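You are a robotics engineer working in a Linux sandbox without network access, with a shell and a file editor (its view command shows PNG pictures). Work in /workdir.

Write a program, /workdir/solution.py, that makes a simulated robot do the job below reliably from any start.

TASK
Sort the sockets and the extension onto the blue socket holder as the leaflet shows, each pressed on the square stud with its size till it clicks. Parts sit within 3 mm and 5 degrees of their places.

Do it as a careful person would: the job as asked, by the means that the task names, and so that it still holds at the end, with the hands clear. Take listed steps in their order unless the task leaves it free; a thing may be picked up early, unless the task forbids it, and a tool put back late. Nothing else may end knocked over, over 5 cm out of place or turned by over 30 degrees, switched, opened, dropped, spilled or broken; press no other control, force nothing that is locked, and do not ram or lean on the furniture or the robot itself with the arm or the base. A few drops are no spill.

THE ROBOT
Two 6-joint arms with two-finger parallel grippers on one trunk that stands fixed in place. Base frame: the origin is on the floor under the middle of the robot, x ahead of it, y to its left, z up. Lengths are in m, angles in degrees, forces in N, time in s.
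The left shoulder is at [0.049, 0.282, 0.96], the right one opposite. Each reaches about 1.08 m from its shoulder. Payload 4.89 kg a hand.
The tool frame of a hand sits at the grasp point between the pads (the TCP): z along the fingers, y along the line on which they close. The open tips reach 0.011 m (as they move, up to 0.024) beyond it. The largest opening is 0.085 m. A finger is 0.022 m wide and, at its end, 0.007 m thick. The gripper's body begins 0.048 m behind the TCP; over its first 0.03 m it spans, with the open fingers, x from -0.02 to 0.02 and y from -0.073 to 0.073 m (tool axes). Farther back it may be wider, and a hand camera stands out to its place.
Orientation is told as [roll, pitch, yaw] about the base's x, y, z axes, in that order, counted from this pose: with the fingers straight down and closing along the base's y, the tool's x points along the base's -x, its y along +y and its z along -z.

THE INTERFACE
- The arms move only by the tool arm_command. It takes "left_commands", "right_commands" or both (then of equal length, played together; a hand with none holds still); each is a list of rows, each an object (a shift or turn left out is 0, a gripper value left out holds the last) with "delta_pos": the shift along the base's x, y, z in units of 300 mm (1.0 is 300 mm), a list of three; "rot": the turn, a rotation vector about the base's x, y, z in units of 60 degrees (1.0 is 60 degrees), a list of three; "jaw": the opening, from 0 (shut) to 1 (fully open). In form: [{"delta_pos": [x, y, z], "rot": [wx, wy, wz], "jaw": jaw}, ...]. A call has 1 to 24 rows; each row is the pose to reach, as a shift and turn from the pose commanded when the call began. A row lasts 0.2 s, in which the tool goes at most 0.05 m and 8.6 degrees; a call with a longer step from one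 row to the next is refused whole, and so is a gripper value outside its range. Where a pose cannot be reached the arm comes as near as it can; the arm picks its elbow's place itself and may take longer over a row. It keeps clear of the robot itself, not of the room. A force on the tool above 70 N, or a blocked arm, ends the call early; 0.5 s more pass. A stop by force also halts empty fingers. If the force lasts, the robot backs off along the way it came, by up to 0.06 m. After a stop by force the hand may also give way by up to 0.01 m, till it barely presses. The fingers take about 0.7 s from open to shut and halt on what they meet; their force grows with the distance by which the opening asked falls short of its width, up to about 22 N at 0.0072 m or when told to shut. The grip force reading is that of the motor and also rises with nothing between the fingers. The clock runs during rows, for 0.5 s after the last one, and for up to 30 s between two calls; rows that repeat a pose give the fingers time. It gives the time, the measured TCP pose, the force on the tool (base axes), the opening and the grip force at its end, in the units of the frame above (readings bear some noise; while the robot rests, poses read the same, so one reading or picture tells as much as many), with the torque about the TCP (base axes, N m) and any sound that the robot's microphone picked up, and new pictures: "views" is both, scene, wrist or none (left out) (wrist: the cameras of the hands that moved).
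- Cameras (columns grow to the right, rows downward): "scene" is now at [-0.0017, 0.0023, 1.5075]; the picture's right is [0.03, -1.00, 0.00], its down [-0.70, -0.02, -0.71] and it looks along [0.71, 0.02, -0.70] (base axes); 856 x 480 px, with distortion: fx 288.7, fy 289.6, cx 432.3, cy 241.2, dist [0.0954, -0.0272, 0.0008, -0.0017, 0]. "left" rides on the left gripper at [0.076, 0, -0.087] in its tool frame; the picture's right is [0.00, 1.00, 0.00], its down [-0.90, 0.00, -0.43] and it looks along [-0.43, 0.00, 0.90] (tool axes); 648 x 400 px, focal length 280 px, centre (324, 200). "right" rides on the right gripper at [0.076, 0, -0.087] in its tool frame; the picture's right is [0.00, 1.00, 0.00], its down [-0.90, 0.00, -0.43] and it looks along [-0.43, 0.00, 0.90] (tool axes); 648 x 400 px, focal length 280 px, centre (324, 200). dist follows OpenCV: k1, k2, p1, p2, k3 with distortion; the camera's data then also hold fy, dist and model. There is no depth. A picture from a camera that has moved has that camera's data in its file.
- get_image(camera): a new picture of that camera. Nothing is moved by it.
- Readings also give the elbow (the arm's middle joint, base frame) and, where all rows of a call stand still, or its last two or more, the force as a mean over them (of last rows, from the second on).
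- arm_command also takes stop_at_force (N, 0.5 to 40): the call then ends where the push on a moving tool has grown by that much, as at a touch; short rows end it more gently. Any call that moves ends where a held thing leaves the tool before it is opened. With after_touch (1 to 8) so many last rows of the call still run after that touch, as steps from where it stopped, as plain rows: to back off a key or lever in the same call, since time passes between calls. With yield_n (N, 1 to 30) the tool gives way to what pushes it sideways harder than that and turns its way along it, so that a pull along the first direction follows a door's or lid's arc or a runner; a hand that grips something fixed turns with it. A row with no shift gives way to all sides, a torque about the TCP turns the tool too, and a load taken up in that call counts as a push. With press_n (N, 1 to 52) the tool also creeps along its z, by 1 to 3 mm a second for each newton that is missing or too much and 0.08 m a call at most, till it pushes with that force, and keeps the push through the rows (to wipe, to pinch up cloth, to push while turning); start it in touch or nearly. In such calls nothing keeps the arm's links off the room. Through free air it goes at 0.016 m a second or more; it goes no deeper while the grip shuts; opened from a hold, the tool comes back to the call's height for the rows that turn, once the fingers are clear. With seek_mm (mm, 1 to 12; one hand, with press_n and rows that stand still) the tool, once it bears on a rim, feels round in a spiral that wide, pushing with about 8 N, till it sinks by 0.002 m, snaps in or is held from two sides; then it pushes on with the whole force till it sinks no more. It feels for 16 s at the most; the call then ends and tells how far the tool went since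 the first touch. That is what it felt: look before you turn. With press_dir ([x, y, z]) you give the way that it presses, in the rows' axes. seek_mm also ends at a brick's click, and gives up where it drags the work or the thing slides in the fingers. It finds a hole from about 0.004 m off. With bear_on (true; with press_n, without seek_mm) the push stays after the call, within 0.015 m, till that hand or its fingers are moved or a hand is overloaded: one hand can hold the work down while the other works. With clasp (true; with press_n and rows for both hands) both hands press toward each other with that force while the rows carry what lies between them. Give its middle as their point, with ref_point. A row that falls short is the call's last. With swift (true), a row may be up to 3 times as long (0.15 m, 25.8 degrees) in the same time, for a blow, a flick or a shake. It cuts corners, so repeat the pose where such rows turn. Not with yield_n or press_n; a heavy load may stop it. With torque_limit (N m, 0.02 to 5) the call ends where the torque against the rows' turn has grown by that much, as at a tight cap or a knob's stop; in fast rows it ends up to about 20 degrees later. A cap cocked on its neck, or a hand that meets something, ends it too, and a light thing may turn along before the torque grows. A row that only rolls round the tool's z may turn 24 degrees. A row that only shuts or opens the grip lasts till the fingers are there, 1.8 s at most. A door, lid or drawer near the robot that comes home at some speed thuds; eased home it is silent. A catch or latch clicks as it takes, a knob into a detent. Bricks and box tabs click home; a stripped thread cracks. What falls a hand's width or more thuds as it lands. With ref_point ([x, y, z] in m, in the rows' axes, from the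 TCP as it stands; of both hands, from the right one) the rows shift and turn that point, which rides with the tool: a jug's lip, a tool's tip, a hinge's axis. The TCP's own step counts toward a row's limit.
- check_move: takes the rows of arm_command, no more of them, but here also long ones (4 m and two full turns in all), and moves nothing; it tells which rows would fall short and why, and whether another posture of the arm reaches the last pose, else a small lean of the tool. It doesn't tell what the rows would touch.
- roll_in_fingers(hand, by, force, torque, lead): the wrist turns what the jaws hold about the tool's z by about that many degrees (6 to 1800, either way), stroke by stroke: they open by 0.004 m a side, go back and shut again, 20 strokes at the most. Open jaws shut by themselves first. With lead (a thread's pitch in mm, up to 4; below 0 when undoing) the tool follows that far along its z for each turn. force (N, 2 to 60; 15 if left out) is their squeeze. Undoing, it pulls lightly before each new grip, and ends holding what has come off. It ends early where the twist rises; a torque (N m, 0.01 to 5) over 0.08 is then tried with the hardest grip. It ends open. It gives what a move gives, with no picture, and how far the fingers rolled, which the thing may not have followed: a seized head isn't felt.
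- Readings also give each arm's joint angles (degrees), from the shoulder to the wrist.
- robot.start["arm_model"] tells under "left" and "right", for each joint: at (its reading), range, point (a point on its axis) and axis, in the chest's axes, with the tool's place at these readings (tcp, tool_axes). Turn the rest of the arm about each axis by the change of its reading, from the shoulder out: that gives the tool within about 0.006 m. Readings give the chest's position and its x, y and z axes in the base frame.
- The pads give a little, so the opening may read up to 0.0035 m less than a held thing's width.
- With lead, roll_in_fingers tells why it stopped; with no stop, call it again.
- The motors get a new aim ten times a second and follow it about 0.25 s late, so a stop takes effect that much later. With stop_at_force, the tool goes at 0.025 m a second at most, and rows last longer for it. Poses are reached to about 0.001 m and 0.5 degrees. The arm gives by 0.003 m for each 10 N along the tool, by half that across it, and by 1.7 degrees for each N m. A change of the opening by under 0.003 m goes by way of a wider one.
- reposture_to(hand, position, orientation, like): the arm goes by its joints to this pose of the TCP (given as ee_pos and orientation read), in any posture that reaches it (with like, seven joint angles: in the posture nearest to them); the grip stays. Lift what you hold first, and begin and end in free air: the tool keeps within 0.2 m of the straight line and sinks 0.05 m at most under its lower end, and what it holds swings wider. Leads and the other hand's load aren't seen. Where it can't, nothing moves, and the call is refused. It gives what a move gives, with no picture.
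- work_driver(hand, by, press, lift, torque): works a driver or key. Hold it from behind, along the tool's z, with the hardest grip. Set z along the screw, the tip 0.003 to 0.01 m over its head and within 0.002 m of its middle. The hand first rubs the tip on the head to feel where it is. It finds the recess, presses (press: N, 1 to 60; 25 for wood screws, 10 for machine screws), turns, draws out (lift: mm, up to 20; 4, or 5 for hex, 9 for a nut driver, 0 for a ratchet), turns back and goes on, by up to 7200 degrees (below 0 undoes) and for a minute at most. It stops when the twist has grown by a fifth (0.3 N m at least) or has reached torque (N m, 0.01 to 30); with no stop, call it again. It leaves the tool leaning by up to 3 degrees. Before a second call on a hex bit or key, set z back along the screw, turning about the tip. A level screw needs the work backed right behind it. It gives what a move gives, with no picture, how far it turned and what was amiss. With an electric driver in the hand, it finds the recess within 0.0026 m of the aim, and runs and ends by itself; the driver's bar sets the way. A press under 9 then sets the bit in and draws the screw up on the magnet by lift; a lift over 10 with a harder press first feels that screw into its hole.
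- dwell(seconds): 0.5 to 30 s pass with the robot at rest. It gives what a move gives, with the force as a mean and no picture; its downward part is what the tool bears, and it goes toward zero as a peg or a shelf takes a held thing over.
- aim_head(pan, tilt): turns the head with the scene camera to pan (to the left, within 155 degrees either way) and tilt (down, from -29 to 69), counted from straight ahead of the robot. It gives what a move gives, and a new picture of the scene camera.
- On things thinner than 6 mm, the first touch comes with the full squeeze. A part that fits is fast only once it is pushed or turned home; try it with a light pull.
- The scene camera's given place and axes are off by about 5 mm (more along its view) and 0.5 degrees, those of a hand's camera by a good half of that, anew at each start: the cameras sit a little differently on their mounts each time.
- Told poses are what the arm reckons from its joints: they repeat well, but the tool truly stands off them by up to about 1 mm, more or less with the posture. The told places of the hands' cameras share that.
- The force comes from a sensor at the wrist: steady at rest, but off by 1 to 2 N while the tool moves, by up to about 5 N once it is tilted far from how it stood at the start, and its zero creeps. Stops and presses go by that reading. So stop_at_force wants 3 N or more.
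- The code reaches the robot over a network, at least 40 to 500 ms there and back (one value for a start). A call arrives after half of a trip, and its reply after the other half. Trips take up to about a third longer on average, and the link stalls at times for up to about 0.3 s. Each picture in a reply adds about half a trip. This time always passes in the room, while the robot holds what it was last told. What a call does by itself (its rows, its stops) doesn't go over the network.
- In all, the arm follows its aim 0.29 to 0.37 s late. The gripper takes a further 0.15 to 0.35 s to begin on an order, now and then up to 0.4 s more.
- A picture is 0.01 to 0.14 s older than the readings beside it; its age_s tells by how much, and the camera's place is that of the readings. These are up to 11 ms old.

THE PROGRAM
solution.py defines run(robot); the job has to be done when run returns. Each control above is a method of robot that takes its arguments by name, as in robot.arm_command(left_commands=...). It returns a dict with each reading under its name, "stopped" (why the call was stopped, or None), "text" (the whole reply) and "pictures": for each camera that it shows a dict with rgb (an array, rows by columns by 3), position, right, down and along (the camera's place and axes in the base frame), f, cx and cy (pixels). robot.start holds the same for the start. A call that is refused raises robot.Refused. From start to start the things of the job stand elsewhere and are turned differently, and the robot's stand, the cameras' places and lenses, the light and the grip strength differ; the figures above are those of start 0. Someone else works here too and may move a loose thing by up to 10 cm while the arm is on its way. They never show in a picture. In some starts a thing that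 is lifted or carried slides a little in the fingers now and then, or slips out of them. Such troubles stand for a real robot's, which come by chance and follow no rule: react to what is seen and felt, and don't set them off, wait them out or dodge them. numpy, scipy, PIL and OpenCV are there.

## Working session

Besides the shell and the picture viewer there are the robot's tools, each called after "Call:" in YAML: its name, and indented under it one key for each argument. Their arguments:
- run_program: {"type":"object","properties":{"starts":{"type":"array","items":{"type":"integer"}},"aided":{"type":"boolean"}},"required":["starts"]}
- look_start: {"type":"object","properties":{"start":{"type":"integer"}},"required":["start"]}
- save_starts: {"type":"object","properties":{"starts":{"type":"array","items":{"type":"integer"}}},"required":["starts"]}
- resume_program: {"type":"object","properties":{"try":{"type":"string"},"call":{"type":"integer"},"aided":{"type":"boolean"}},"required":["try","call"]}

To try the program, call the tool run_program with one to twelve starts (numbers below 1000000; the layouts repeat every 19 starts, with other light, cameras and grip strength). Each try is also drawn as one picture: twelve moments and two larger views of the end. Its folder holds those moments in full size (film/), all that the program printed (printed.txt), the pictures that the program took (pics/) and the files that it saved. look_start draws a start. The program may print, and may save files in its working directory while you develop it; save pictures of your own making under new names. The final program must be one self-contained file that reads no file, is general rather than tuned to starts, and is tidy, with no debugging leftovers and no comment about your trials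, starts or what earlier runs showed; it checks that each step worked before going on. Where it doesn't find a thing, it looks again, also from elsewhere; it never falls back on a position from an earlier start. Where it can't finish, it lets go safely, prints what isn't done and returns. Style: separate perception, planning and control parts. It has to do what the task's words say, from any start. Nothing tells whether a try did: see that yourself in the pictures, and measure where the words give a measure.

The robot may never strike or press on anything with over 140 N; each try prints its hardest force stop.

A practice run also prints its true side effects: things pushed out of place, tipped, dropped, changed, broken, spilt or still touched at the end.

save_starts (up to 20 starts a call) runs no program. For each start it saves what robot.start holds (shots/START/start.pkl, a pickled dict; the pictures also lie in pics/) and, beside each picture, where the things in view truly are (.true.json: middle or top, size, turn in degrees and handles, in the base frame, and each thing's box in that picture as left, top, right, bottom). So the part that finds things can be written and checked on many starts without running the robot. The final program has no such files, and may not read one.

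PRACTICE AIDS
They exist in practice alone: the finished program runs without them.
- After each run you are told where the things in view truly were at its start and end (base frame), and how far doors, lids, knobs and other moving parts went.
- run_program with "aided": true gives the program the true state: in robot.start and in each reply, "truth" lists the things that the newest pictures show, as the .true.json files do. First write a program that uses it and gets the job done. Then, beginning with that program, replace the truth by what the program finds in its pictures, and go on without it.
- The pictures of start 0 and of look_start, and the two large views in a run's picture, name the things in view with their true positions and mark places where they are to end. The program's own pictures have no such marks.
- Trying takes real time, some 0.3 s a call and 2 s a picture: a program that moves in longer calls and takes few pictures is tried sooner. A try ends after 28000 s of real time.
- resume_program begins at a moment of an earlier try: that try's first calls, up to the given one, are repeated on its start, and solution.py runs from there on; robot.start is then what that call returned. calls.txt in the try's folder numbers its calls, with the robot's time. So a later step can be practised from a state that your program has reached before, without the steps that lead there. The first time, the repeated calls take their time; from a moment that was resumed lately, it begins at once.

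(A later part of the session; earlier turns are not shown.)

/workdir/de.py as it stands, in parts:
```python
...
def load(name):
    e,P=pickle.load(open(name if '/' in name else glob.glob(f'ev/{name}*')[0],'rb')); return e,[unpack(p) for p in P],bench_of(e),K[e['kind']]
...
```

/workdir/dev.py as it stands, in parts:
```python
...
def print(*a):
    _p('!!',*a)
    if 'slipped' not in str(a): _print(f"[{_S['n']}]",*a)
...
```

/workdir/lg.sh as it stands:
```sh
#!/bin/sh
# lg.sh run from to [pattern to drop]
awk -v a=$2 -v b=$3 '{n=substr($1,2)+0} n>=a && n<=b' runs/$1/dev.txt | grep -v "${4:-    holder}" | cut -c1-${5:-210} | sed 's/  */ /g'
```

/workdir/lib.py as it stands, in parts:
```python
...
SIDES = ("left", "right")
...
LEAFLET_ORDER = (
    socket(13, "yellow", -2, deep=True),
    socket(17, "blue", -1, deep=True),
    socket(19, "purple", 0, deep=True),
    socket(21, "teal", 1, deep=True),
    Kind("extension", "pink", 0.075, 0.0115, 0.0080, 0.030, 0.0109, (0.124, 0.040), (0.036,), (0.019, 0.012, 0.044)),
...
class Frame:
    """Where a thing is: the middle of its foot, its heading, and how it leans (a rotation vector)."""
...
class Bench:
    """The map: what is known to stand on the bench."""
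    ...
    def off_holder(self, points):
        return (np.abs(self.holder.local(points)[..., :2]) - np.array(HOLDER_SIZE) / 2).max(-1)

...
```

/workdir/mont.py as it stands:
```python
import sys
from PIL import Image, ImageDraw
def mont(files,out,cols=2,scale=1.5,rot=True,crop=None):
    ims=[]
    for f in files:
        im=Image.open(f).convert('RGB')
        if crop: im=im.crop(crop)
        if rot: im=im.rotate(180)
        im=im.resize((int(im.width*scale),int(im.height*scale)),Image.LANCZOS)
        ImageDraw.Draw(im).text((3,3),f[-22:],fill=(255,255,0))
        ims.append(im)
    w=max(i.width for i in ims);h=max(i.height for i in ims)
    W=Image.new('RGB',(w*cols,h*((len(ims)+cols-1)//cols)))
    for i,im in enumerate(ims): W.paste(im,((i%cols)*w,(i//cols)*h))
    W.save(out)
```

Call:
run_program:
  starts: [56,57,58,59,60,61,62,63,64,65]

```text
start 56: the program ran to its end; ended at 1638 s after 697 calls; force stops 0; side effects: sk short socket on the floor; picture: runs/019_start56/film.png
truly, at the start (base frame, m): socket holder middle [0.755, 0.077, 0.753], turned -86.0 degrees; banded short socket middle [0.631, 0.151, 0.759], turned -179.0 degrees; banded short socket middle [0.631, 0.384, 0.759], turned -1.0 degrees; banded short socket middle [0.812, -0.154, 0.759], turned 51.0 degrees; banded short socket middle [0.596, 0.028, 0.759], turned -169.0 degrees; banded short socket middle [0.606, -0.214, 0.759], turned 152.0 degrees; banded short socket middle [0.579, 0.236, 0.759], turned 178.0 degrees; banded short socket middle [0.628, -0.051, 0.759], turned -137.0 degrees; banded deep socket middle [0.636, 0.242, 0.778], turned 89.0 degrees; banded deep socket middle [0.744, -0.173, 0.778], turned -37.0 degrees; banded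 deep socket middle [0.983, 0.319, 0.778], turned 70.0 degrees; banded deep socket middle [0.872, -0.016, 0.778], turned -143.0 degrees; banded short extension middle [0.632, 0.432, 0.777], turned 22.0 degrees; maxi fuse middle [0.712, -0.43, 0.765], turned -90.0 degrees; maxi fuse middle [0.758, -0.43, 0.765], turned -90.0 degrees; maxi fuse middle [0.666, -0.43, 0.765], turned -90.0 degrees
truly, at the end (base frame, m): socket holder middle [0.755, 0.077, 0.753], turned -86.0 degrees; banded short socket middle [0.72, 0.206, 0.775], turned -175.0 degrees; banded short socket middle [0.723, 0.162, 0.775], turned 4.0 degrees; banded short socket middle [0.726, 0.118, 0.775], turned 95.0 degrees; banded short socket middle [0.73, 0.074, 0.775], turned -176.0 degrees; banded short socket middle [0.733, 0.031, 0.775], turned 95.0 degrees; banded short socket middle [0.74, -0.057, 0.775], turned -86.0 degrees; banded deep socket middle [0.785, 0.203, 0.794], turned 94.0 degrees; banded deep socket middle [0.79, 0.141, 0.794], turned -86.0 degrees; banded deep socket middle [0.795, 0.08, 0.794], turned -176.0 degrees; banded deep socket middle [0.8, 0.018, 0.794], turned -86.0 degrees; banded short extension middle [0.804, -0.044, 0.794], turned 4.0 degrees; clear panel lid middle [0.612, -0.63, 0.77], turned -90.0 degrees; maxi fuse middle [0.666, -0.43, 0.765], turned -90.0 degrees; maxi fuse middle [0.712, -0.43, 0.765], turned -90.0 degrees; wooden fuse block middle [0.735, -0.43, 0.75], turned -90.0 degrees
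[554] socket 19: it isn't to be seen on the bench
[691] socket 19: it isn't to be seen on the bench
[697] Not on the holder: socket 19.
snaps 11 tries 22 seeks 0 slides 0 faults 0 up lay lay up real 2065

start 57: the program ran to its end; ended at 1190 s after 534 calls; force stops 0; side effects: none; picture: runs/019_start57/film.png
truly, at the start (base frame, m): socket holder middle [0.81, 0.116, 0.753], turned 174.0 degrees; banded short socket middle [0.74, -0.195, 0.759], turned -131.0 degrees; banded short socket middle [0.903, 0.399, 0.759], turned 26.0 degrees; banded short socket middle [0.769, -0.113, 0.759], turned 163.0 degrees; banded short socket middle [0.666, 0.29, 0.759], turned -152.0 degrees; banded short socket middle [0.87, -0.023, 0.759], turned -122.0 degrees; banded short socket middle [0.694, 0.338, 0.759], turned -178.0 degrees; banded short socket middle [0.759, -0.306, 0.759], turned 89.0 degrees; banded deep socket middle [0.922, 0.326, 0.778], turned 28.0 degrees; banded deep socket middle [0.812, -0.279, 0.778], turned 81.0 degrees; banded deep socket middle [0.849, 0.352, 0.778], turned -108.0 degrees; banded deep socket middle [0.783, -0.001, 0.778], turned -19.0 degrees; banded short extension middle [0.753, 0.282, 0.777], turned 82.0 degrees
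truly, at the end (base frame, m): socket holder middle [0.809, 0.117, 0.753], turned 174.0 degrees; banded short socket middle [0.943, 0.127, 0.775], turned -95.0 degrees; banded short socket middle [0.9, 0.132, 0.775], turned 83.0 degrees; banded short socket middle [0.856, 0.137, 0.775], turned 173.0 degrees; banded short socket middle [0.812, 0.142, 0.775], turned -96.0 degrees; banded short socket middle [0.769, 0.146, 0.775], turned 173.0 degrees; banded short socket middle [0.725, 0.151, 0.775], turned 85.0 degrees; banded short socket middle [0.681, 0.156, 0.775], turned 83.0 degrees; banded deep socket middle [0.928, 0.064, 0.794], turned -6.0 degrees; banded deep socket middle [0.867, 0.07, 0.794], turned 83.0 degrees; banded deep socket middle [0.805, 0.077, 0.795], turned -97.0 degrees; banded deep socket middle [0.744, 0.084, 0.794], turned -6.0 degrees; banded short extension middle [0.682, 0.09, 0.794], turned 83.0 degrees; clear panel lid middle [0.712, -0.63, 0.77], turned -90.0 degrees
[468] socket 22: it isn't between the fingers
[534] All parts are on their studs.
snaps 12 tries 24 seeks 3 slides 1 faults 0 lay up real 1640

start 58: the program ran to its end; ended at 945 s after 439 calls; force stops 0; side effects: none; picture: runs/019_start58/film.png
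truly, at the start (base frame, m): socket holder middle [0.81, -0.03, 0.753], turned -90.0 degrees; banded short socket middle [0.672, 0.026, 0.759], turned 99.0 degrees; banded short socket middle [0.872, 0.278, 0.759], turned 63.0 degrees; banded short socket middle [0.927, -0.087, 0.759], turned 161.0 degrees; banded short socket middle [0.689, -0.091, 0.759], turned 70.0 degrees; banded short socket middle [0.865, -0.272, 0.759], turned -152.0 degrees; banded short socket middle [0.866, 0.21, 0.759], turned 115.0 degrees; banded short socket middle [0.697, 0.111, 0.759], turned -26.0 degrees; banded deep socket middle [0.619, 0.231, 0.778], turned 89.0 degrees; banded deep socket middle [0.787, -0.262, 0.778], turned -126.0 degrees; banded deep socket middle [0.633, 0.101, 0.778], turned 20.0 degrees; banded deep socket middle [0.837, -0.452, 0.778], turned -71.0 degrees; banded short extension middle [0.796, 0.194, 0.777], turned 120.0 degrees; maxi fuse middle [0.716, -0.53, 0.765], turned -90.0 degrees; maxi fuse middle [0.762, -0.53, 0.765], turned -90.0 degrees; maxi fuse middle [0.808, -0.53, 0.765], turned -90.0 degrees
truly, at the end (base frame, m): socket holder middle [0.81, -0.03, 0.753], turned -90.0 degrees; banded short socket middle [0.785, 0.102, 0.775], turned 90.0 degrees; banded short socket middle [0.785, 0.058, 0.775], turned 90.0 degrees; banded short socket middle [0.785, 0.014, 0.775], turned 179.0 degrees; banded short socket middle [0.785, -0.03, 0.775], turned 88.0 degrees; banded short socket middle [0.785, -0.074, 0.775], turned -180.0 degrees; banded short socket middle [0.785, -0.118, 0.775], turned -180.0 degrees; banded short socket middle [0.785, -0.162, 0.775], turned -90.0 degrees; banded deep socket middle [0.851, 0.094, 0.795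], turned 90.0 degrees; banded deep socket middle [0.85, 0.032, 0.794], turned -90.0 degrees; banded deep socket middle [0.85, -0.03, 0.794], turned 89.0 degrees; banded deep socket middle [0.85, -0.092, 0.794], turned -180.0 degrees; banded short extension middle [0.85, -0.154, 0.794], turned 90.0 degrees; maxi fuse middle [0.716, -0.53, 0.765], turned -90.0 degrees; clear panel lid middle [0.662, -0.73, 0.77], turned -90.0 degrees; maxi fuse middle [0.762, -0.53, 0.765], turned -90.0 degrees
[229] socket 13: it isn't between the fingers
[439] All parts are on their studs.
snaps 12 tries 21 seeks 0 slides 0 faults 0 real 1334

start 59: the program ran to its end; ended at 950 s after 436 calls; force stops 0; side effects: none; picture: runs/019_start59/film.png
truly, at the start (base frame, m): socket holder middle [0.601, -0.005, 0.753], turned -16.0 degrees; banded short socket middle [0.58, -0.295, 0.759], turned 79.0 degrees; banded short socket middle [0.481, 0.157, 0.759], turned -136.0 degrees; banded short socket middle [0.706, -0.21, 0.759], turned -48.0 degrees; banded short socket middle [0.806, 0.182, 0.759], turned -149.0 degrees; banded short socket middle [0.536, -0.266, 0.759], turned -175.0 degrees; banded short socket middle [0.745, 0.166, 0.759], turned 152.0 degrees; banded short socket middle [0.668, -0.32, 0.759], turned -31.0 degrees; banded deep socket middle [0.535, 0.145, 0.778], turned 173.0 degrees; banded deep socket middle [0.598, -0.452, 0.778], turned -37.0 degrees; banded deep socket middle [0.611, 0.169, 0.778], turned -139.0 degrees; banded deep socket middle [0.462, -0.256, 0.778], turned -179.0 degrees; banded short extension middle [0.913, 0.157, 0.777], turned 164.0 degrees; maxi fuse middle [0.612, -0.58, 0.765], turned -90.0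 degrees; maxi fuse middle [0.566, -0.58, 0.765], turned -90.0 degrees; maxi fuse middle [0.658, -0.58, 0.765], turned -90.0 degrees
truly, at the end (base frame, m): socket holder middle [0.601, -0.005, 0.753], turned -16.0 degrees; banded short socket middle [0.467, 0.008, 0.775], turned 164.0 degrees; banded short socket middle [0.51, -0.004, 0.775], turned -107.0 degrees; banded short socket middle [0.552, -0.017, 0.775], turned -107.0 degrees; banded short socket middle [0.594, -0.029, 0.775], turned -106.0 degrees; banded short socket middle [0.636, -0.041, 0.775], turned -107.0 degrees; banded short socket middle [0.678, -0.054, 0.775], turned 165.0 degrees; banded short socket middle [0.721, -0.066, 0.775], turned -17.0 degrees; banded deep socket middle [0.493, 0.068, 0.794], turned 164.0 degrees; banded deep socket middle [0.553, 0.051, 0.794], turned -16.0 degrees; banded deep socket middle [0.612, 0.033, 0.794], turned -107.0 degrees; banded deep socket middle [0.672, 0.016, 0.794], turned 164.0 degrees; banded short extension middle [0.731, -0.002, 0.794], turned 164.0 degrees; maxi fuse middle [0.566, -0.58, 0.765], turned -90.0 degrees; maxi fuse middle [0.612, -0.58, 0.765], turned -90.0 degrees; maxi fuse middle [0.658, -0.58, 0.765], turned -90.0 degrees
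[436] All parts are on their studs.
snaps 12 tries 24 seeks 0 slides 0 faults 0 real 1355

start 60: the program ran to its end; ended at 1425 s after 651 calls; force stops 0; side effects: none; picture: runs/019_start60/film.png
truly, at the start (base frame, m): socket holder middle [0.775, -0.044, 0.753], turned -91.0 degrees; banded short socket middle [0.665, -0.253, 0.759], turned -17.0 degrees; banded short socket middle [0.637, 0.054, 0.759], turned -94.0 degrees; banded short socket middle [0.715, -0.304, 0.759], turned 16.0 degrees; banded short socket middle [0.641, 0.208, 0.759], turned -37.0 degrees; banded short socket middle [0.935, -0.281, 0.759], turned 136.0 degrees; banded short socket middle [0.841, 0.244, 0.759], turned -180.0 degrees; banded short socket middle [0.644, -0.156, 0.759], turned -108.0 degrees; banded deep socket middle [0.738, 0.182, 0.778], turned 28.0 degrees; banded deep socket middle [0.801, -0.288, 0.778], turned -32.0 degrees; banded deep socket middle [0.911, -0.063, 0.778], turned 51.0 degrees; banded deep socket middle [1.037, -0.275, 0.778], turned -154.0 degrees; banded short extension middle [0.933, 0.127, 0.777], turned -50.0 degrees; maxi fuse middle [0.716, -0.53, 0.765], turned -90.0 degrees; maxi fuse middle [0.762, -0.53, 0.765], turned -90.0 degrees; maxi fuse middle [0.808, -0.53, 0.765], turned -90.0 degrees
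truly, at the end (base frame, m): socket holder middle [0.775, -0.044, 0.753], turned -91.0 degrees; banded short socket middle [0.753, 0.089, 0.775], turned -1.0 degrees; banded short socket middle [0.752, 0.045, 0.775], turned -91.0 degrees; banded short socket middle [0.751, 0.001, 0.775], turned 89.0 degrees; banded short socket middle [0.75, -0.043, 0.775], turned -2.0 degrees; banded short socket middle [0.749, -0.087, 0.775], turned 88.0 degrees; banded short socket middle [0.748, -0.131, 0.775], turned -91.0 degrees; banded short socket middle [0.747, -0.175, 0.775], turned 179.0 degrees; banded deep socket middle [0.818, 0.079, 0.794], turned -1.0 degrees; banded deep socket middle [0.817, 0.017, 0.794], turned -1.0 degrees; banded deep socket middle [0.815, -0.045, 0.794], turned 89.0 degrees; banded deep socket middle [0.814, -0.107, 0.794], turned 180.0 degrees; banded short extension middle [0.812, -0.169, 0.794], turned -91.0 degrees; maxi fuse middle [0.716, -0.53, 0.765], turned -90.0 degrees; clear panel lid middle [0.662, -0.73, 0.77], turned -90.0 degrees; maxi fuse middle [0.762, -0.53, 0.765], turned -90.0 degrees
[91] deep socket 17: it isn't seen to be straight in the fingers
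[323] deep socket 21: it isn't seen on its stud
[536] socket 19: it isn't between the fingers
[651] All parts are on their studs.
snaps 12 tries 31 seeks 1 slides 1 faults 0 up top real 1966

start 61: the program ran to its end; ended at 932 s after 433 calls; force stops 0; side effects: none; picture: runs/019_start61/film.png
truly, at the start (base frame, m): socket holder middle [0.694, 0.046, 0.753], turned -92.0 degrees; banded short socket middle [0.577, -0.269, 0.759], turned 177.0 degrees; banded short socket middle [0.486, 0.122, 0.759], turned -179.0 degrees; banded short socket middle [0.659, -0.24, 0.759], turned -100.0 degrees; banded short socket middle [0.477, 0.04, 0.759], turned 126.0 degrees; banded short socket middle [0.528, -0.23, 0.759], turned 170.0 degrees; banded short socket middle [0.538, 0.081, 0.759], turned 65.0 degrees; banded short socket middle [0.567, -0.156, 0.759], turned -19.0 degrees; banded deep socket middle [0.496, 0.246, 0.778], turned 111.0 degrees; banded deep socket middle [0.561, -0.087, 0.778], turned -9.0 degrees; banded deep socket middle [0.574, 0.208, 0.778], turned -12.0 degrees; banded deep socket middle [0.796, -0.215, 0.778], turned -43.0 degrees; banded short extension middle [0.504, 0.378, 0.777], turned -27.0 degrees; maxi fuse middle [0.704, -0.48, 0.765], turned -90.0 degrees; maxi fuse middle [0.658, -0.48, 0.765], turned -90.0 degrees; maxi fuse middle [0.612, -0.48, 0.765], turned -90.0 degrees
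truly, at the end (base frame, m): socket holder middle [0.694, 0.046, 0.753], turned -92.0 degrees; banded short socket middle [0.675, 0.179, 0.775], turned 177.0 degrees; banded short socket middle [0.673, 0.135, 0.775], turned 179.0 degrees; banded short socket middle [0.671, 0.091, 0.775], turned -93.0 degrees; banded short socket middle [0.67, 0.047, 0.775], turned 87.0 degrees; banded short socket middle [0.668, 0.003, 0.775], turned 178.0 degrees; banded short socket middle [0.666, -0.041, 0.775], turned 88.0 degrees; banded short socket middle [0.664, -0.084, 0.775], turned -92.0 degrees; banded deep socket middle [0.739, 0.169, 0.794], turned 88.0 degrees; banded deep socket middle [0.737, 0.107, 0.795], turned -93.0 degrees; banded deep socket middle [0.734, 0.045, 0.794], turned -92.0 degrees; banded deep socket middle [0.732, -0.017, 0.794], turned -93.0 degrees; banded short extension middle [0.729, -0.079, 0.794], turned -92.0 degrees; maxi fuse middle [0.566, -0.48, 0.765], turned -90.0 degrees; clear panel lid middle [0.512, -0.68, 0.77], turned -90.0 degrees; maxi fuse middle [0.612, -0.48, 0.765], turned -90.0 degrees
[433] All parts are on their studs.
snaps 12 tries 24 seeks 0 slides 0 faults 0 real 1334

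start 62: the program ran to its end; ended at 845 s after 399 calls; force stops 0; side effects: none; picture: runs/019_start62/film.png
truly, at the start (base frame, m): socket holder middle [0.781, 0.037, 0.753], turned -93.0 degrees; banded short socket middle [0.846, -0.21, 0.759], turned 56.0 degrees; banded short socket middle [0.9, 0.333, 0.759], turned 6.0 degrees; banded short socket middle [0.572, -0.338, 0.759], turned 36.0 degrees; banded short socket middle [0.751, 0.253, 0.759], turned -44.0 degrees; banded short socket middle [0.677, -0.134, 0.759], turned -105.0 degrees; banded short socket middle [0.684, 0.314, 0.759], turned 32.0 degrees; banded short socket middle [0.702, -0.245, 0.759], turned 165.0 degrees; banded deep socket middle [0.854, 0.253, 0.778], turned 86.0 degrees; banded deep socket middle [0.788, -0.378, 0.778], turned -17.0 degrees; banded deep socket middle [0.627, 0.24, 0.778], turned 37.0 degrees; banded deep socket middle [0.658, -0.025, 0.778], turned 106.0 degrees; banded short extension middle [0.673, 0.121, 0.777], turned -8.0 degrees; maxi fuse middle [0.666, -0.48, 0.765], turned -90.0 degrees; maxi fuse middle [0.712, -0.48, 0.765], turned -90.0 degrees
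truly, at the end (base frame, m): socket holder middle [0.781, 0.037, 0.753], turned -93.0 degrees; banded short socket middle [0.764, 0.17, 0.775], turned 86.0 degrees; banded short socket middle [0.761, 0.126, 0.775], turned -3.0 degrees; banded short socket middle [0.759, 0.083, 0.775], turned 87.0 degrees; banded short socket middle [0.756, 0.039, 0.775], turned -4.0 degrees; banded short socket middle [0.754, -0.005, 0.775], turned 176.0 degrees; banded short socket middle [0.751, -0.049, 0.775], turned 87.0 degrees; banded short socket middle [0.749, -0.093, 0.775], turned 87.0 degrees; banded deep socket middle [0.828, 0.159, 0.794], turned 86.0 degrees; banded deep socket middle [0.825, 0.097, 0.794], turned -3.0 degrees; banded deep socket middle [0.821, 0.035, 0.794], turned 87.0 degrees; banded deep socket middle [0.818, -0.027, 0.794], turned 176.0 degrees; banded short extension middle [0.814, -0.089, 0.794], turned -3.0 degrees; maxi fuse middle [0.666, -0.48, 0.765], turned -90.0 degrees; clear panel lid middle [0.612, -0.68, 0.77], turned -90.0 degrees; maxi fuse middle [0.712, -0.48, 0.765], turned -90.0 degrees
[399] All parts are on their studs.
snaps 12 tries 20 seeks 0 slides 0 faults 0 real 1177

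start 63: the program ran to its end; ended at 971 s after 481 calls; force stops 0; side effects: none; picture: runs/019_start63/film.png
truly, at the start (base frame, m): socket holder middle [0.81, 0.12, 0.753], turned -90.0 degrees; banded short socket middle [0.727, -0.077, 0.759], turned -139.0 degrees; banded short socket middle [0.873, 0.397, 0.759], turned 43.0 degrees; banded short socket middle [0.756, -0.175, 0.759], turned -47.0 degrees; banded short socket middle [0.627, 0.107, 0.759], turned -133.0 degrees; banded short socket middle [0.632, -0.033, 0.759], turned -29.0 degrees; banded short socket middle [0.644, 0.235, 0.759], turned -23.0 degrees; banded short socket middle [0.933, 0.082, 0.759], turned -41.0 degrees; banded deep socket middle [0.687, 0.172, 0.778], turned -21.0 degrees; banded deep socket middle [0.777, -0.261, 0.778], turned -99.0 degrees; banded deep socket middle [0.709, 0.293, 0.778], turned -151.0 degrees; banded deep socket middle [0.882, -0.111, 0.778], turned 24.0 degrees; banded short extension middle [0.92, 0.333, 0.777], turned 49.0 degrees; maxi fuse middle [0.716, -0.38, 0.765], turned -90.0 degrees; maxi fuse middle [0.762, -0.38, 0.765], turned -90.0 degrees; maxi fuse middle [0.808, -0.38, 0.765], turned -90.0 degrees
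truly, at the end (base frame, m): socket holder middle [0.81, 0.12, 0.753], turned -90.0 degrees; banded short socket middle [0.785, 0.252, 0.775], turned -180.0 degrees; banded short socket middle [0.785, 0.208, 0.775], turned 0.0 degrees; banded short socket middle [0.785, 0.164, 0.775], turned -1.0 degrees; banded short socket middle [0.785, 0.12, 0.775], turned -91.0 degrees; banded short socket middle [0.785, 0.076, 0.775], turned -90.0 degrees; banded short socket middle [0.785, 0.032, 0.775], turned 0.0 degrees; banded short socket middle [0.785, -0.012, 0.775], turned -90.0 degrees; banded deep socket middle [0.85, 0.244, 0.794], turned -1.0 degrees; banded deep socket middle [0.85, 0.181, 0.795], turned -3.0 degrees; banded deep socket middle [0.851, 0.119, 0.795], turned 180.0 degrees; banded deep socket middle [0.85, 0.058, 0.794], turned 90.0 degrees; banded short extension middle [0.85, -0.004, 0.794], turned 0.0 degrees; clear panel lid middle [0.662, -0.58, 0.77], turned -90.0 degrees; maxi fuse middle [0.716, -0.38, 0.765], turned -90.0 degrees
[481] All parts are on their studs.
snaps 12 tries 31 seeks 1 slides 0 faults 0 real 1486

start 64: the program ran to its end; ended at 926 s after 448 calls; force stops 0; side effects: none; picture: runs/019_start64/film.png
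truly, at the start (base frame, m): socket holder middle [0.719, -0.029, 0.753], turned -90.0 degrees; banded short socket middle [0.725, -0.436, 0.759], turned 117.0 degrees; banded short socket middle [0.591, 0.33, 0.759], turned 35.0 degrees; banded short socket middle [0.603, -0.235, 0.759], turned 91.0 degrees; banded short socket middle [0.704, 0.304, 0.759], turned 6.0 degrees; banded short socket middle [0.733, -0.222, 0.759], turned 155.0 degrees; banded short socket middle [0.611, -0.053, 0.759], turned 34.0 degrees; banded short socket middle [0.551, -0.051, 0.759], turned 60.0 degrees; banded deep socket middle [0.827, -0.022, 0.778], turned 124.0 degrees; banded deep socket middle [0.821, -0.202, 0.778], turned -28.0 degrees; banded deep socket middle [0.809, 0.262, 0.778], turned -36.0 degrees; banded deep socket middle [0.54, -0.124, 0.778], turned -147.0 degrees; banded short extension middle [0.588, 0.171, 0.777], turned -41.0 degrees; maxi fuse middle [0.616, -0.53, 0.765], turned -90.0 degrees; maxi fuse middle [0.662, -0.53, 0.765], turned -90.0 degrees; maxi fuse middle [0.708, -0.53, 0.765], turned -90.0 degrees
truly, at the end (base frame, m): socket holder middle [0.72, -0.029, 0.753], turned -90.0 degrees; banded short socket middle [0.695, 0.103, 0.775], turned 179.0 degrees; banded short socket middle [0.695, 0.059, 0.775], turned 90.0 degrees; banded short socket middle [0.695, 0.015, 0.775], turned 90.0 degrees; banded short socket middle [0.695, -0.029, 0.775], turned 0.0 degrees; banded short socket middle [0.694, -0.073, 0.775], turned 180.0 degrees; banded short socket middle [0.694, -0.117, 0.775], turned 90.0 degrees; banded short socket middle [0.694, -0.161, 0.775], turned 0.0 degrees; banded deep socket middle [0.76, 0.095, 0.794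], turned 180.0 degrees; banded deep socket middle [0.76, 0.033, 0.794], turned -90.0 degrees; banded deep socket middle [0.76, -0.029, 0.794], turned -90.0 degrees; banded deep socket middle [0.759, -0.091, 0.794], turned 180.0 degrees; banded short extension middle [0.759, -0.153, 0.794], turned 0.0 degrees; maxi fuse middle [0.616, -0.53, 0.765], turned -90.0 degrees; maxi fuse middle [0.662, -0.53, 0.765], turned -90.0 degrees; clear panel lid middle [0.562, -0.73, 0.77], turned -90.0 degrees
[448] All parts are on their studs.
snaps 12 tries 26 seeks 0 slides 0 faults 0 real 1329

start 65: the program ran to its end; ended at 1257 s after 514 calls; force stops 0; side effects: none; picture: runs/019_start65/film.png
truly, at the start (base frame, m): socket holder middle [0.647, -0.042, 0.753], turned -128.0 degrees; banded short socket middle [0.569, -0.313, 0.759], turned 145.0 degrees; banded short socket middle [0.837, 0.03, 0.759], turned -4.0 degrees; banded short socket middle [0.658, -0.317, 0.759], turned -43.0 degrees; banded short socket middle [0.697, 0.279, 0.759], turned 159.0 degrees; banded short socket middle [0.783, -0.243, 0.759], turned 32.0 degrees; banded short socket middle [0.777, 0.318, 0.759], turned 90.0 degrees; banded short socket middle [0.716, -0.244, 0.759], turned -147.0 degrees; banded deep socket middle [0.833, 0.183, 0.778], turned -82.0 degrees; banded deep socket middle [0.84, -0.179, 0.778], turned -93.0 degrees; banded deep socket middle [0.686, 0.209, 0.778], turned -170.0 degrees; banded deep socket middle [0.838, -0.345, 0.778], turned -78.0 degrees; banded short extension middle [0.872, 0.291, 0.777], turned 26.0 degrees; maxi fuse middle [0.662, -0.53, 0.765], turned -90.0 degrees; maxi fuse middle [0.708, -0.53, 0.765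], turned -90.0 degrees; maxi fuse middle [0.616, -0.53, 0.765], turned -90.0 degrees
truly, at the end (base frame, m): socket holder middle [0.648, -0.042, 0.753], turned -128.0 degrees; banded short socket middle [0.708, 0.078, 0.775], turned 143.0 degrees; banded short socket middle [0.682, 0.043, 0.775], turned -37.0 degrees; banded short socket middle [0.655, 0.008, 0.775], turned -37.0 degrees; banded short socket middle [0.628, -0.027, 0.775], turned 143.0 degrees; banded short socket middle [0.601, -0.062, 0.775], turned -38.0 degrees; banded short socket middle [0.574, -0.097, 0.775], turned 54.0 degrees; banded short socket middle [0.548, -0.132, 0.775], turned -128.0 degrees; banded deep socket middle [0.755, 0.032, 0.794], turned -128.0 degrees; banded deep socket middle [0.717, -0.017, 0.794], turned -38.0 degrees; banded deep socket middle [0.679, -0.067, 0.794], turned -127.0 degrees; banded deep socket middle [0.642, -0.116, 0.794], turned -38.0 degrees; banded short extension middle [0.604, -0.165, 0.794], turned 53.0 degrees; maxi fuse middle [0.616, -0.53, 0.765], turned -90.0 degrees; maxi fuse middle [0.662, -0.53, 0.765], turned -90.0 degrees; clear panel lid middle [0.562, -0.73, 0.77], turned -90.0 degrees
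[189] deep socket 21: it isn't seen to be straight in the fingers
[290] socket 12: it isn't between the fingers
[514] All parts are on their studs.
snaps 12 tries 26 seeks 0 slides 5 faults 0 real 1677
```

```bash
cd /workdir && grep -n -v "    holder\|TRY\|PRESS \|   grip\|standing\|grasp w\|likely" runs/019_start56/dev.txt | cut -c1-200 | sed 's/  */ /g' | head -60
```

```text
1:[3] find_holder (([771.6, 84.1, 739. ]), (-85.0))
2:[5] find_holder (([749.4, 73.8, 748. ]), (-86.0))
3:[11] find_holder (([751.6, 75. , 745. ]), (-85.0))
5:[26] find_holder (([757.1, 78.6, 740. ]), (-85.0))
6:[32] find_holder (([757.1, 78.6, 740. ]), (-85.0))
10:[47] deep socket 13 plan left tilt 0 yaw -5.0 foot [ 0. 0. 58.3] cost 0.2 spot None at [635.1 241.9 741.2]
23:[66] deep socket 17 plan left tilt 10 yaw -30.0 foot [ 7.6 0. 57.5] cost 2.9 spot None at [ 743.1 -172.7 740.7]
42:[87] deep socket 19 plan left tilt 20 yaw 10.0 foot [15. 0. 55.3] cost 3.8 spot None at [981.9 318.8 740.9]
60:[111] !! deep socket 19: it slipped out of the fingers
61:[112] STOP stopped in row 1 (left hand): the held thing left the tool; the commanded pose is now the measured one
63:[119] IDENTIFY deep socket 19 at [792.6 75.4 907.7] -> 0.76 (([794.1, 79.7, 765.8]), 'tip', 0, 'hd', -62)
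64:[119] RESCUE ('left', (1.2), 'w', 0.02795, (0.012), 'take', ([792.6, 80.9, 817.8]), -40, 0, 'leave', ([628. , 90. , 792.9]), (0.0), 0, np.True_)
66:[127] touch_down True 0.6
67:[135] IDENTIFY deep socket 19 at [630. 90. 779.4] -> 0.66 (([630.2, 90.1, 740.9]), 'tip', 0, 'hd', 0)
69:[137] deep socket 19 plan left tilt 0 yaw 5.0 foot [ 0. 0. 58.] cost 0.8 spot None at [630.2 90. 740.9]
98:[175] deep socket 21 plan right tilt 10 yaw 5.0 foot [ 7.6 0. 57.1] cost 3.6 spot None at [873.1 -16.9 740.7]
120:[206] extension plan left tilt 0 yaw -15.0 foot [ 0. 0. 60.5] cost 1.9 spot None at [631.4 432.4 741.5]
133:[226] socket 10 plan left tilt 0 yaw -5.0 foot [ 0. 0. 31.3] cost 0.1 spot None at [630.1 150.8 741.2]
148:[246] socket 12 plan left tilt 0 yaw 0.0 foot [ 0. 0. 31.3] cost 0.3 spot None at [630.3 383.9 741.4]
163:[267] socket 13 plan right tilt 0 yaw -5.0 foot [ 0. 0. 31.3] cost 1.7 spot None at [ 812. -154.5 741.1]
186:[305] socket 14 plan left tilt 0 yaw 10.0 foot [ 0. 0. 31.3] cost 0.5 spot None at [595.7 27.5 741. ]
201:[326] socket 17 plan right tilt 0 yaw 0.0 foot [ 0. 0. 32.1] cost 1.4 spot None at [ 606.4 -214.5 740.6]
224:[365] socket 19 plan right tilt 10 yaw 30.0 foot [ 3.1 0. 31.7] cost 4.4 spot None at [579.4 235.7 740.4]
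228:[373] HEARD thud
229:[373] STOP stopped in row 19 (right hand): the held thing left the tool; the commanded pose is now the measured one
230:[373] !! socket 19: it slipped out of the fingers
234:[381] IDENTIFY socket 19 at [715.9 18.9 881. ] -> 0.19 (([678.8, 76.8, 766.9]), 'tip', 89, 'hd', -9)
239:[395] IDENTIFY socket 19 at [703.4 90.8 768.3] -> 0.42 (([685.6, 98.2, 769.7]), 'tip', 90, 'hd', -24)
240:[395] RESCUE ('left', (12.7), 'w', 0.02795, (0.019), 'take', ([690.2, 96.2, 785.7]), -9, 0, 'leave', ([597.9, 183. , 771. ]), (30.0), 0, np.False_)
242:[402] touch_down True 1.8
243:[410] IDENTIFY socket 19 at [610. 190. 755.] -> 0.53 (([593.9, 175.1, 755. ]), 'tip', 90, 'hd', 29)
244:[410] RESCUE ('left', (6.4), 'w', 0.02795, (0.012), 'take', ([610.6, 184.3, 771. ]), 29, 0, 'leave', ([610., 190., 771.]), (30.0), 0, np.False_)
246:[417] touch_down True -0.2
247:[425] IDENTIFY socket 19 at [610. 190. 755.] -> 0.57 (([590.5, 184.5, 755. ]), 'tip', 90, 'hd', 30)
248:[425] RESCUE ('left', (5.2), 'w', 0.02795, (0.012), 'take', ([616.1, 199.4, 770. ]), 30, -50, 'leave', ([595. , 190. , 770.7]), (0.0), 40, np.True_)
250:[430] HEARD thud
251:[430] STOP stopped in row 20 (left hand): the held thing left the tool; the commanded pose is now the measured one
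252:[430] !! socket 19: it slipped out of the fingers
253:[431] HEARD thud, thud, thud, thud
254:[432] HEARD thud, thud
255:[437] IDENTIFY socket 19 at [594.3 189.7 881.9] -> 0.09 (([656.4, 197.9, 755. ]), 'tip', 90, 'hd', 169)
260:[451] IDENTIFY socket 19 at [689.9 173.5 777. ] -> 0.25 (([738.3, 241.9, 773.2]), 'tip', 89, 'hd', -86)
262:[458] IDENTIFY socket 19 at [739.7 222.9 773.6] -> 0.16 (([812.5, 229.4, 768.6]), 'tip', 88, 'hd', -176)
266:[465] IDENTIFY socket 19 at [692.4 160. 767.6] -> 0.23 (([740.4, 240.9, 771.8]), 'tip', 92, 'hd', -86)
271:[497] IDENTIFY socket 19 at [692.5 160.2 767.5] -> 0.24 (([739.7, 240.4, 770.3]), 'tip', 92, 'hd', -84)
273:[504] IDENTIFY socket 19 at [741.7 221.5 769.6] -> 0.19 (([726.2, 224.1, 791.8]), 'tip', 178, 'hd', 135)
275:[540] IDENTIFY socket 19 at [530.3 358.6 751.5] -> 0.17 (([516.3, 370.4, 755.3]), 'tip', 90, 'hd', 0)
279:[547] IDENTIFY socket 19 at [695.8 158.5 769.6] -> 0.12 (([693. , 232.5, 765.4]), 'tip', 90, 'hd', -87)
283:[554] IDENTIFY socket 19 at [695.8 158.9 769.4] -> 0.15 (([675.5, 193.4, 784.6]), 'tip', 95, 'hd', 6)
284:[554] !! socket 19: it isn't to be seen on the bench
286:[558] socket 22 plan right tilt 0 yaw -15.0 foot [ 0. 0. 31.7] cost 1.2 spot None at [629. -51.3 740.1]
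334:[614] IDENTIFY socket 19 at [594.3 189.7 881.9] -> 0.1 (([641.6, 215.6, 754.8]), 'tip', 90, 'hd', 54)
341:[684] IDENTIFY socket 19 at [694.7 156.8 774.5] -> 0.15 (([675.1, 192.8, 784.8]), 'tip', 94, 'hd', 6)
345:[691] IDENTIFY socket 19 at [696.4 157.9 766.7] -> 0.15 (([675.8, 192.7, 784.2]), 'tip', 94, 'hd', 8)
346:[691] !! socket 19: it isn't to be seen on the bench
351:[697] !! Not on the holder: socket 19.
```

```bash
cd /workdir && ./lg.sh 019_start57 455 500 "    holder\|likely" 170; echo; ./lg.sh 019_start60 70 125 "    holder\|likely" 170; echo; ./lg.sh 019_start60 255 345 "    holder\|likely" 170
```

```text
[457] TRY -38.2 depth 4.0 off [ 0.1 -0.3]
[458] PRESS snap True [ 0.4 -0.9 -2.5]
[461] standing (([ 0.1, -0. , -0.1]), (-29.2)) 0.85
[464] standing (([ 2. , 1.3, -0.6]), (28.9)) 0.92
[464] socket 22 plan right tilt 0 yaw 5.0 foot [ 0. 0. 45.7] cost 8.5 spot None at [ 759. -306.7 739.9]
[468] standing None 0.03
[468] !! socket 22: it isn't between the fingers
[475] IDENTIFY socket 22 at [ 759. -306.7 739.9] -> 0.7 (([ 722.5, -249.1, 739.5]), 'tip', 0, 'hd', 0)
[482] IDENTIFY socket 22 at [ 722.5 -249.1 758.5] -> 0.63 (([ 722.5, -249.3, 739.5]), 'tip', 0, 'hd', 0)
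[484] standing (([-0. , -0.1, 0.3]), (26.0)) 0.88
[484] socket 22 plan right tilt 0 yaw 5.0 foot [ 0. 0. 45.7] cost 8.6 spot None at [ 722.5 -249.4 739.8]
[489] standing (([-0. , 0.3, 0.2]), (0.4)) 0.81
[490] grasp w 0.0311
[491] grip [-0.3 -0.1 45.9] 0.0 -21.8 q 0.88 w 0.0311 
[494] grip [ 0.1 -0.5 45.3] 0.5 -21.7 q 0.82 w 0.0311 
[497] grip [-0.1 -0.4 45.8] 0.1 -21.7 q 0.86 w 0.0311 
[500] TRY 2.2 depth 5.1 off [ 0.2 -0.2]

[70] TRY -29.5 depth 4.6 off [-0.3 -0.1]
[71] PRESS snap True [-0.1 0.2 -0.5]
[74] standing (([ 0.1, -0. , -0.1]), (-29.4)) 0.86
[77] standing (([-0.4, 0.7, 0.1]), (27.8)) 0.93
[77] deep socket 17 plan right tilt 0 yaw -15.0 foot [ 0. 0. 58.1] cost 2.1 spot None at [ 800.6 -287.3 740.4]
[82] standing (([ 0.1, -0.1, 0. ]), (0.2)) 0.9
[83] grasp w 0.0252
[84] grip [ 0.5 0.2 58.2] 0.3 -43.1 q 0.82 w 0.0252 
[86] grip [ 0. 0.1 58.8] 0.4 -43.0 q 0.85 w 0.0252 
[91] !! deep socket 17: it isn't seen to be straight in the fingers
[92] STOP stopped in row 9 (right hand): the held thing left the tool; the commanded pose is now the measured one
[99] IDENTIFY deep socket 17 at [ 800.6 -287.3 740.4] -> 0.08 (([ 731.8, -296.7, 760. ]), 'tip', 90, 'hd', 59)
[113] IDENTIFY deep socket 17 at [ 720.5 -175.2 771.6] -> 0.16 (([ 694.3, -125.1, 766.9]), 'tip', 88, 'hd', 2)

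[255] grip [24.7 0.4 50.4] 30.3 20.9 q 0.83 w 0.0303 
[257] grip [24.4 0.1 50.4] 30.5 24.2 q 0.15 w 0.0303 
[260] grip [24.9 0.5 50.1] 30.5 23.4 q 0.11 w 0.0303 
[263] TRY 81.8 depth -0.5 off [-0.1 0. ]
[266] grip [24.7 0.4 50.4] 30.3 26.5 q 0.81 w 0.0303 
[269] grip [25.3 0.9 50.1] 30.5 24.6 q 0.82 w 0.0303 
[271] TRY 23.0 depth -0.4 off [-0.4 -0.3]
[274] grip [24.4 0.1 50.5] 30.4 26.0 q 0.75 w 0.0303 
[277] grip [25.1 0.6 50.5] 30.5 24.4 q 0.76 w 0.0303 
[280] TRY 52.8 depth -0.6 off [-0.2 -0. ]
[283] grip [24.9 0.6 50.7] 30.4 25.6 q 0.78 w 0.0303 
[286] grip [24.8 0.8 50.1] 30.3 23.4 q 0.76 w 0.0303 
[289] TRY 21.8 depth 0.6 off [-0.7 -0.3]
[292] grip [24.4 -0.3 50.6] 30.5 26.4 q 0.76 w 0.0303 
[295] grip [25.1 0.4 50.2] 30.7 24.3 q 0.17 w 0.0303 
[297] TRY 82.7 depth -0.6 off [ 0.6 -0.3]
[300] grip [24.5 0.2 50.4] 30.4 28.1 q 0.78 w 0.0303 
[303] grip [24.7 0.6 50.2] 30.5 26.6 q 0.75 w 0.0303 
[305] TRY 55.1 depth -0.7 off [ 0.3 -0.2]
[308] grip [25.2 0.8 50.4] 30.5 24.1 q 0.81 w 0.0303 
[311] grip [25.2 0.6 50.6] 30.5 24.6 q 0.74 w 0.0303 
[314] STOP stopped in row 3 (right hand): it sank and bears again, or is held from two sides; the commanded pose is now the measured one
[314] TRY 23.0 seek depth 10.4 off [-0.5 0.1]
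[314] PRESS snap True [-0.5 0.1 0.1]
[317] standing (([ 4.9, 3.6, -2. ]), (-28.8)) 0.72
[319] standing (([ 3.4, 2.6, -1.2]), (-28.4)) 0.79
[321] standing (([ 3.2, 3.6, -1.6]), (-28.7)) 0.68
[323] standing (([2.6, 2.5, 0.4]), (-27.1)) 0.76
[323] !! deep socket 21: it isn't seen on its stud
[329] IDENTIFY deep socket 21 at [ 813.4 -106.1 756.7] -> 0.72 (([ 813. , -106.4, 757.2]), 'tip', 3, 'hd', 44)
[329] PRESSTOP ('right', (0.0), 0) (([ 813. , -106.4, 757.2]), 'tip', 3, 'hd', 44)
[335] STOP stopped in row 4 (right hand): the held thing left the tool; the commanded pose is now the measured one
[337] standing (([-0.2, 0. , -0.5]), (-28.7)) 0.88
[340] standing (([ 1.3, 0.4, -2. ]), (39.4)) 0.72
[340] extension plan left tilt 20 yaw -10.0 foot [15.7 0. 57.8] cost 4.6 spot None at [932.3 126.4 738.3]
[344] standing (([ 0.4, -0.1, -0.6]), (0.3)) 0.79
[345] grasp w 0.0173
```

```bash
cd /workdir && ./lg.sh 019_start57 501 540 "    holder\|likely" 170; grep -n "RESCUE" runs/019_start57/dev.txt | cut -c1-170; echo; ./lg.sh 019_start60 113 256 "    holder\|likely\|   grip\|standing" 170; echo; ./lg.sh 019_start65 170 215 "    holder\|likely" 170
```

```text
[501] PRESS snap True [ 0.5 -0.1 -1.6]
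[504] standing (([ 0. , -0.1, -0.1]), (29.0)) 0.93
[505] standing None 0.11
[507] standing None 0.53
[509] standing (([ 0.6, 0.5, -1. ]), (-0.2)) 0.93
[510] standing (([ 0. , -0.1, -0.2]), (28.7)) 0.81
[511] standing None 0.43
[513] standing (([ 0.6, 0.1, -0.4]), (29.5)) 0.85
[514] standing (([ 0. , -0. , -0.3]), (0.1)) 0.89
[515] standing None 0.28
[517] standing (([ 0.1, 0.2, -0.1]), (-1.2)) 0.8
[518] standing None 0.17
[520] standing None 0.24
[522] standing (([ 0.7, 0.7, -1.2]), (2.0)) 0.71
[523] standing (([ 0.2, 0.9, -1.1]), (27.1)) 0.82
[524] standing (([ 0.8, 1.8, -1.9]), (1.0)) 0.97
[526] standing (([-0. , 0. , 0.1]), (0.8)) 0.75
[527] standing (([-0.7, -0.2, 0.4]), (30.0)) 0.83
[528] standing (([ 0.8, -0.5, 0.3]), (-0.9)) 0.83
[529] standing (([ 0.2, -0.3, 0.1]), (-29.4)) 0.83
[530] standing None 0.19
[532] standing (([ 0.1, -0.1, -0.4]), (28.5)) 0.94
[534] !! All parts are on their studs.
257:[390]   RESCUE ('left', (15.4), 'w', 0.02795, (0.012), 'take', ([710.5, 131.2, 786.8]), 62, -35, 'leave', ([757.8, 303.5, 771. ]), (60.0), -38, np.False_)
261:[406]   RESCUE ('left', (5.3), 'w', 0.02795, (0.012), 'take', ([750.8, 280.1, 771.6]), 59, 34, 'leave', ([718.8, 265.2, 766.9]), (60.0), -56, np.True_)

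[113] IDENTIFY deep socket 17 at [ 720.5 -175.2 771.6] -> 0.16 (([ 694.3, -125.1, 766.9]), 'tip', 88, 'hd', 2)
[145] IDENTIFY deep socket 17 at [815.4 -19.7 792.1] -> 0.72 (([816. , -19.4, 754.6]), 'tip', 0, 'hd', -149)
[145] RESCUE ('right', (1.5), 'w', 0.02545, (0.012), 'take', ([809.6, -19.5, 805.4]), 0, 18, 'leave', ([663.8, 109.9, 791.2]), (0.0), 18, np.True_)
[149] grasp w 0.0255
[152] touch_down True -0.8
[161] IDENTIFY deep socket 17 at [670. 110. 778.8] -> 0.7 (([669.1, 110.5, 740.3]), 'tip', 0, 'hd', 0)
[163] deep socket 17 plan left tilt 0 yaw -10.0 foot [ 0. 0. 58.1] cost 1.5 spot None at [669.1 110.5 737.8]
[169] grasp w 0.0252
[171] STOP stopped in row 8 (left hand): the held thing left the tool; the commanded pose is now the measured one
[171] !! deep socket 17: it slipped out of the fingers
[178] IDENTIFY deep socket 17 at [669.6 110.4 903. ] -> 0.68 (([666. , 108. , 740.3]), 'tip', 0, 'hd', 0)
[180] deep socket 17 plan left tilt 0 yaw 0.0 foot [ 0. 0. 58.1] cost 1.5 spot None at [666.2 107.9 737.9]
[185] grasp w 0.0252
[193] TRY 76.3 depth 1.2 off [-0.1 0.1]
[202] TRY -73.9 depth 4.3 off [-0.1 0.6]
[203] PRESS snap True [ 0.3 -0.3 -1.9]
[209] deep socket 19 plan right tilt 20 yaw 20.0 foot [15. 0. 55.3] cost 3.8 spot None at [911.5 -61.9 740.3]
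[215] grasp w 0.0275
[224] TRY 86.7 depth 0.4 off [ 0. -0.7]
[233] TRY 26.6 depth 0.7 off [-0.2 0.3]
[242] TRY 56.9 depth 4.4 off [0.2 0.8]
[243] PRESS snap True [ 0.6 0.8 -0.7]
[248] deep socket 21 plan right tilt 30 yaw 50.0 foot [22. 0. 51.9] cost 6.7 spot None at [1037.2 -274.2 740.4]
[254] grasp w 0.0303

[170] grip [ 0.2 0.6 58. ] 0.3 2.8 q 0.71 w 0.0281 
[173] TRY 54.9 depth 4.0 off [-0.3 -0.1]
[174] PRESS snap True [ 0.1 -0.3 -0.3]
[177] standing (([-0.1, -0.2, 0.1]), (1.1)) 0.83
[180] standing (([ 0.4, 0.5, -0.7]), (-18.0)) 0.92
[180] deep socket 21 plan right tilt 0 yaw -15.0 foot [ 0. 0. 57.8] cost 0.4 spot None at [ 838.4 -345.5 739.7]
[185] standing (([-0.7, -0.1, 0.6]), (0.1)) 0.85
[186] grasp w 0.0303
[187] grip [ 0.2 -0.6 57.9] -0.1 -57.0 q 0.88 w 0.0303 
[189] !! deep socket 21: it isn't seen to be straight in the fingers
[191] touch_down True 36.8
[199] IDENTIFY deep socket 21 at [ 838.4 -345.5 739.7] -> 0.65 (([ 837.8, -346.9, 739.7]), 'tip', 0, 'hd', 0)
[201] standing (([-0.1, -0. , 0.1]), (-14.9)) 0.93
[201] deep socket 21 plan right tilt 0 yaw -10.0 foot [ 0. 0. 57.8] cost 0.4 spot None at [ 837.7 -346.9 739.8]
[206] standing (([-0.4, 0.1, 0.4]), (0.0)) 0.85
[207] grasp w 0.0303
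[208] grip [ 0.6 -0.6 57.3] 0.3 -55.0 q 0.75 w 0.0303 
[210] grip [ 1. -0.7 57.4] 0.6 -54.7 q 0.81 w 0.0303 
[213] grip [ 1.2 -0.6 57.3] 0.6 -54.8 q 0.83 w 0.0303 
```

```bash
cd /workdir && cat pv.py; python - <<'E'
import pickle
C=pickle.load(open('runs/019_start60/calls.pkl','rb'))
for i in range(84,94):
    n,k,o=C[i]; print(i+1,n,{a:(len(b) if isinstance(b,list) else b) for a,b in k.items()},o.get('right_ee_pos'),o.get('right_gripper_width'),o.get('heard'),o.get('stopped'))
E
```

```text
# pv.py run scale cols call [call...]  -> pics/m.png ; shows the pictures of these get_image calls
import sys,glob,os
from mont import mont
def pic(run,call):
    calls=[int(l.split()[0]) for l in open(f'runs/{run}/calls.txt') if 'get_image' in l or 'aim_head' in l]
    files=sorted(glob.glob(f'runs/{run}/pics/*.png'),key=lambda f:int(os.path.basename(f).split('_')[0]))[3:]
    return files[max(i for i,c in enumerate(calls) if c<=call)]
if __name__=='__main__':
    run=sys.argv[1]; F=[pic(run,int(c)) for c in sys.argv[4:]]; print([f[-14:] for f in F])
    mont(F,'pics/m.png',cols=int(sys.argv[3]),scale=float(sys.argv[2]),rot=False)
85 arm_command {'right_commands': 21} [0.8165, 0.0164, 0.906] 0.0252 None None
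86 get_image {'camera': 'right'} None None None None
87 arm_command {'right_commands': 3} [0.8166, 0.0172, 0.9059] 0.0252 None None
88 arm_command {'right_commands': 15, 'stop_at_force': 6} [0.8168, 0.0178, 0.8499] 0.0221 None stopped in row 15 (right hand): the force on the tool changed by as much as was asked; the commanded pose now lies on the row's line, as far along as the tool got
89 arm_command {'right_commands': 5} [0.817, 0.0174, 0.9076] 0.0221 None None
90 arm_command {'right_commands': 1} [0.817, 0.0174, 0.9077] 0.0221 None None
91 get_image {'camera': 'right'} None None None None
92 arm_command {'right_commands': 15} [0.8099, -0.1213, 0.9075] 0.0 None stopped in row 9 (right hand): the held thing left the tool; the commanded pose is now the measured one
93 arm_command {'right_commands': 3} [0.8099, -0.1202, 0.9244] 0.0 None None
94 arm_command {'right_commands': 18} [0.8002, -0.2864, 0.8747] 0.0847 None None
```

```bash
cd /workdir && cat > t37.py <<'E'
import pickle,re,sys,glob,numpy as np
from lib import *
K={k.name:k for k in LEAFLET_ORDER}
num=lambda s:[float(x) for x in re.findall(r'-?\d+\.?\d*',s)]
out=[]
for run in sorted(sum([glob.glob(f'runs/{p}_*') for p in sys.argv[1:]],[])):
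    L=open(run+'/dev.txt').read().split('\n'); C=pickle.load(open(run+'/calls.pkl','rb')); hold=None; resc=False
    for i,l in enumerate(L):
        if '    holder' in l: h=num(l.split('holder')[1]); hold=Bench(Frame(np.array(h[:3])/1e3,h[3]))
        if 'RESCUE' in l: resc=True
        if ' plan ' in l: resc=False
        m=re.match(r'\[(\d+)\] !! (.*): it slipped',l)
        if not m: continue
        c=int(m[1]); fault=any('FAULT' in x for x in L[i-3:i]); o=C[c-1-sum('FAULT' in x for x in L[:i])][2]
        side=[s for s in SIDES if o[s+'_gripper_width']<0.008][0]; p=np.array(o[side+'_ee_pos']); end=None
        for x in L[i+1:]:
            if 'IDENTIFY '+m[2] in x:
                v=num(x.split('->')[1])
                if v[0]>0.36: end=v
            if ('RESCUE' in x or ' plan ' in x or 'PRESSTOP' in x or "isn't to be" in x): break
        out.append('%s %s%s%s z%d %s %s'%(run[-2:],m[2].replace('socket ','').replace('deep ','d').replace('extension','ext'),'f' if fault else '','R' if resc else '',p[2]*1e3-740,'H' if hold.off_holder(p)<0.01 else 'b','LOST' if not end else 'd%d t%d'%(np.hypot(end[1]-p[0]*1e3,end[2]-p[1]*1e3),end[4])))
print(' | '.join(out))
E
python t37.py 017 018 019
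```

```text
Traceback (most recent call last):
  File "/workdir/t37.py", line 19, in <module>
    if v[0]>0.36: end=v
       ~^^^
IndexError: list index out of range
```

```bash
cd /workdir && sed -i 's/if v\[0\]>0.36: end=v/if len(v)>4 and 1.5>v[0]>0.36: end=v/' t37.py && python t37.py 018 019
```

```text
50 d13f z169 H d1 t4 | 50 10f z142 H LOST | 50 13f z143 H d136 t90 | 50 17f z143 H d161 t0 | 50 19f z143 H d4 t120 | 50 22f z70 H d20 t93 | 50 22f z148 H d76 t1 | 51 d19f z167 H d35 t1 | 51 10f z141 H d257 t90 | 51 22f z149 H d65 t180 | 51 22f z149 H d139 t90 | 52 d17f z168 H d19 t90 | 52 extf z171 H LOST | 52 12 z61 H d15 t90 | 52 13f z143 H d1 t3 | 52 19f z144 H LOST | 52 22f z142 H d34 t4 | 52 22 z144 b d21 t0 | 53 10 z141 H LOST | 53 14 z143 b LOST | 53 17 z142 b d45 t90 | 54 d13f z164 b d0 t0 | 54 12 z141 H d64 t90 | 54 17f z143 H d41 t92 | 55 d13f z168 H d363 t90 | 55 d17f z167 H d2 t50 | 55 14f z61 H d167 t156 | 56 d19 z167 H d4 t0 | 56 19 z141 H d84 t90 | 56 19R z141 b LOST | 57 ext z161 b d4 t0 | 57 19 z141 H d21 t91 | 58 17 z143 b d18 t0 | 60 d17 z163 b d4 t0 | 65 d19 z166 b d5 t0
```

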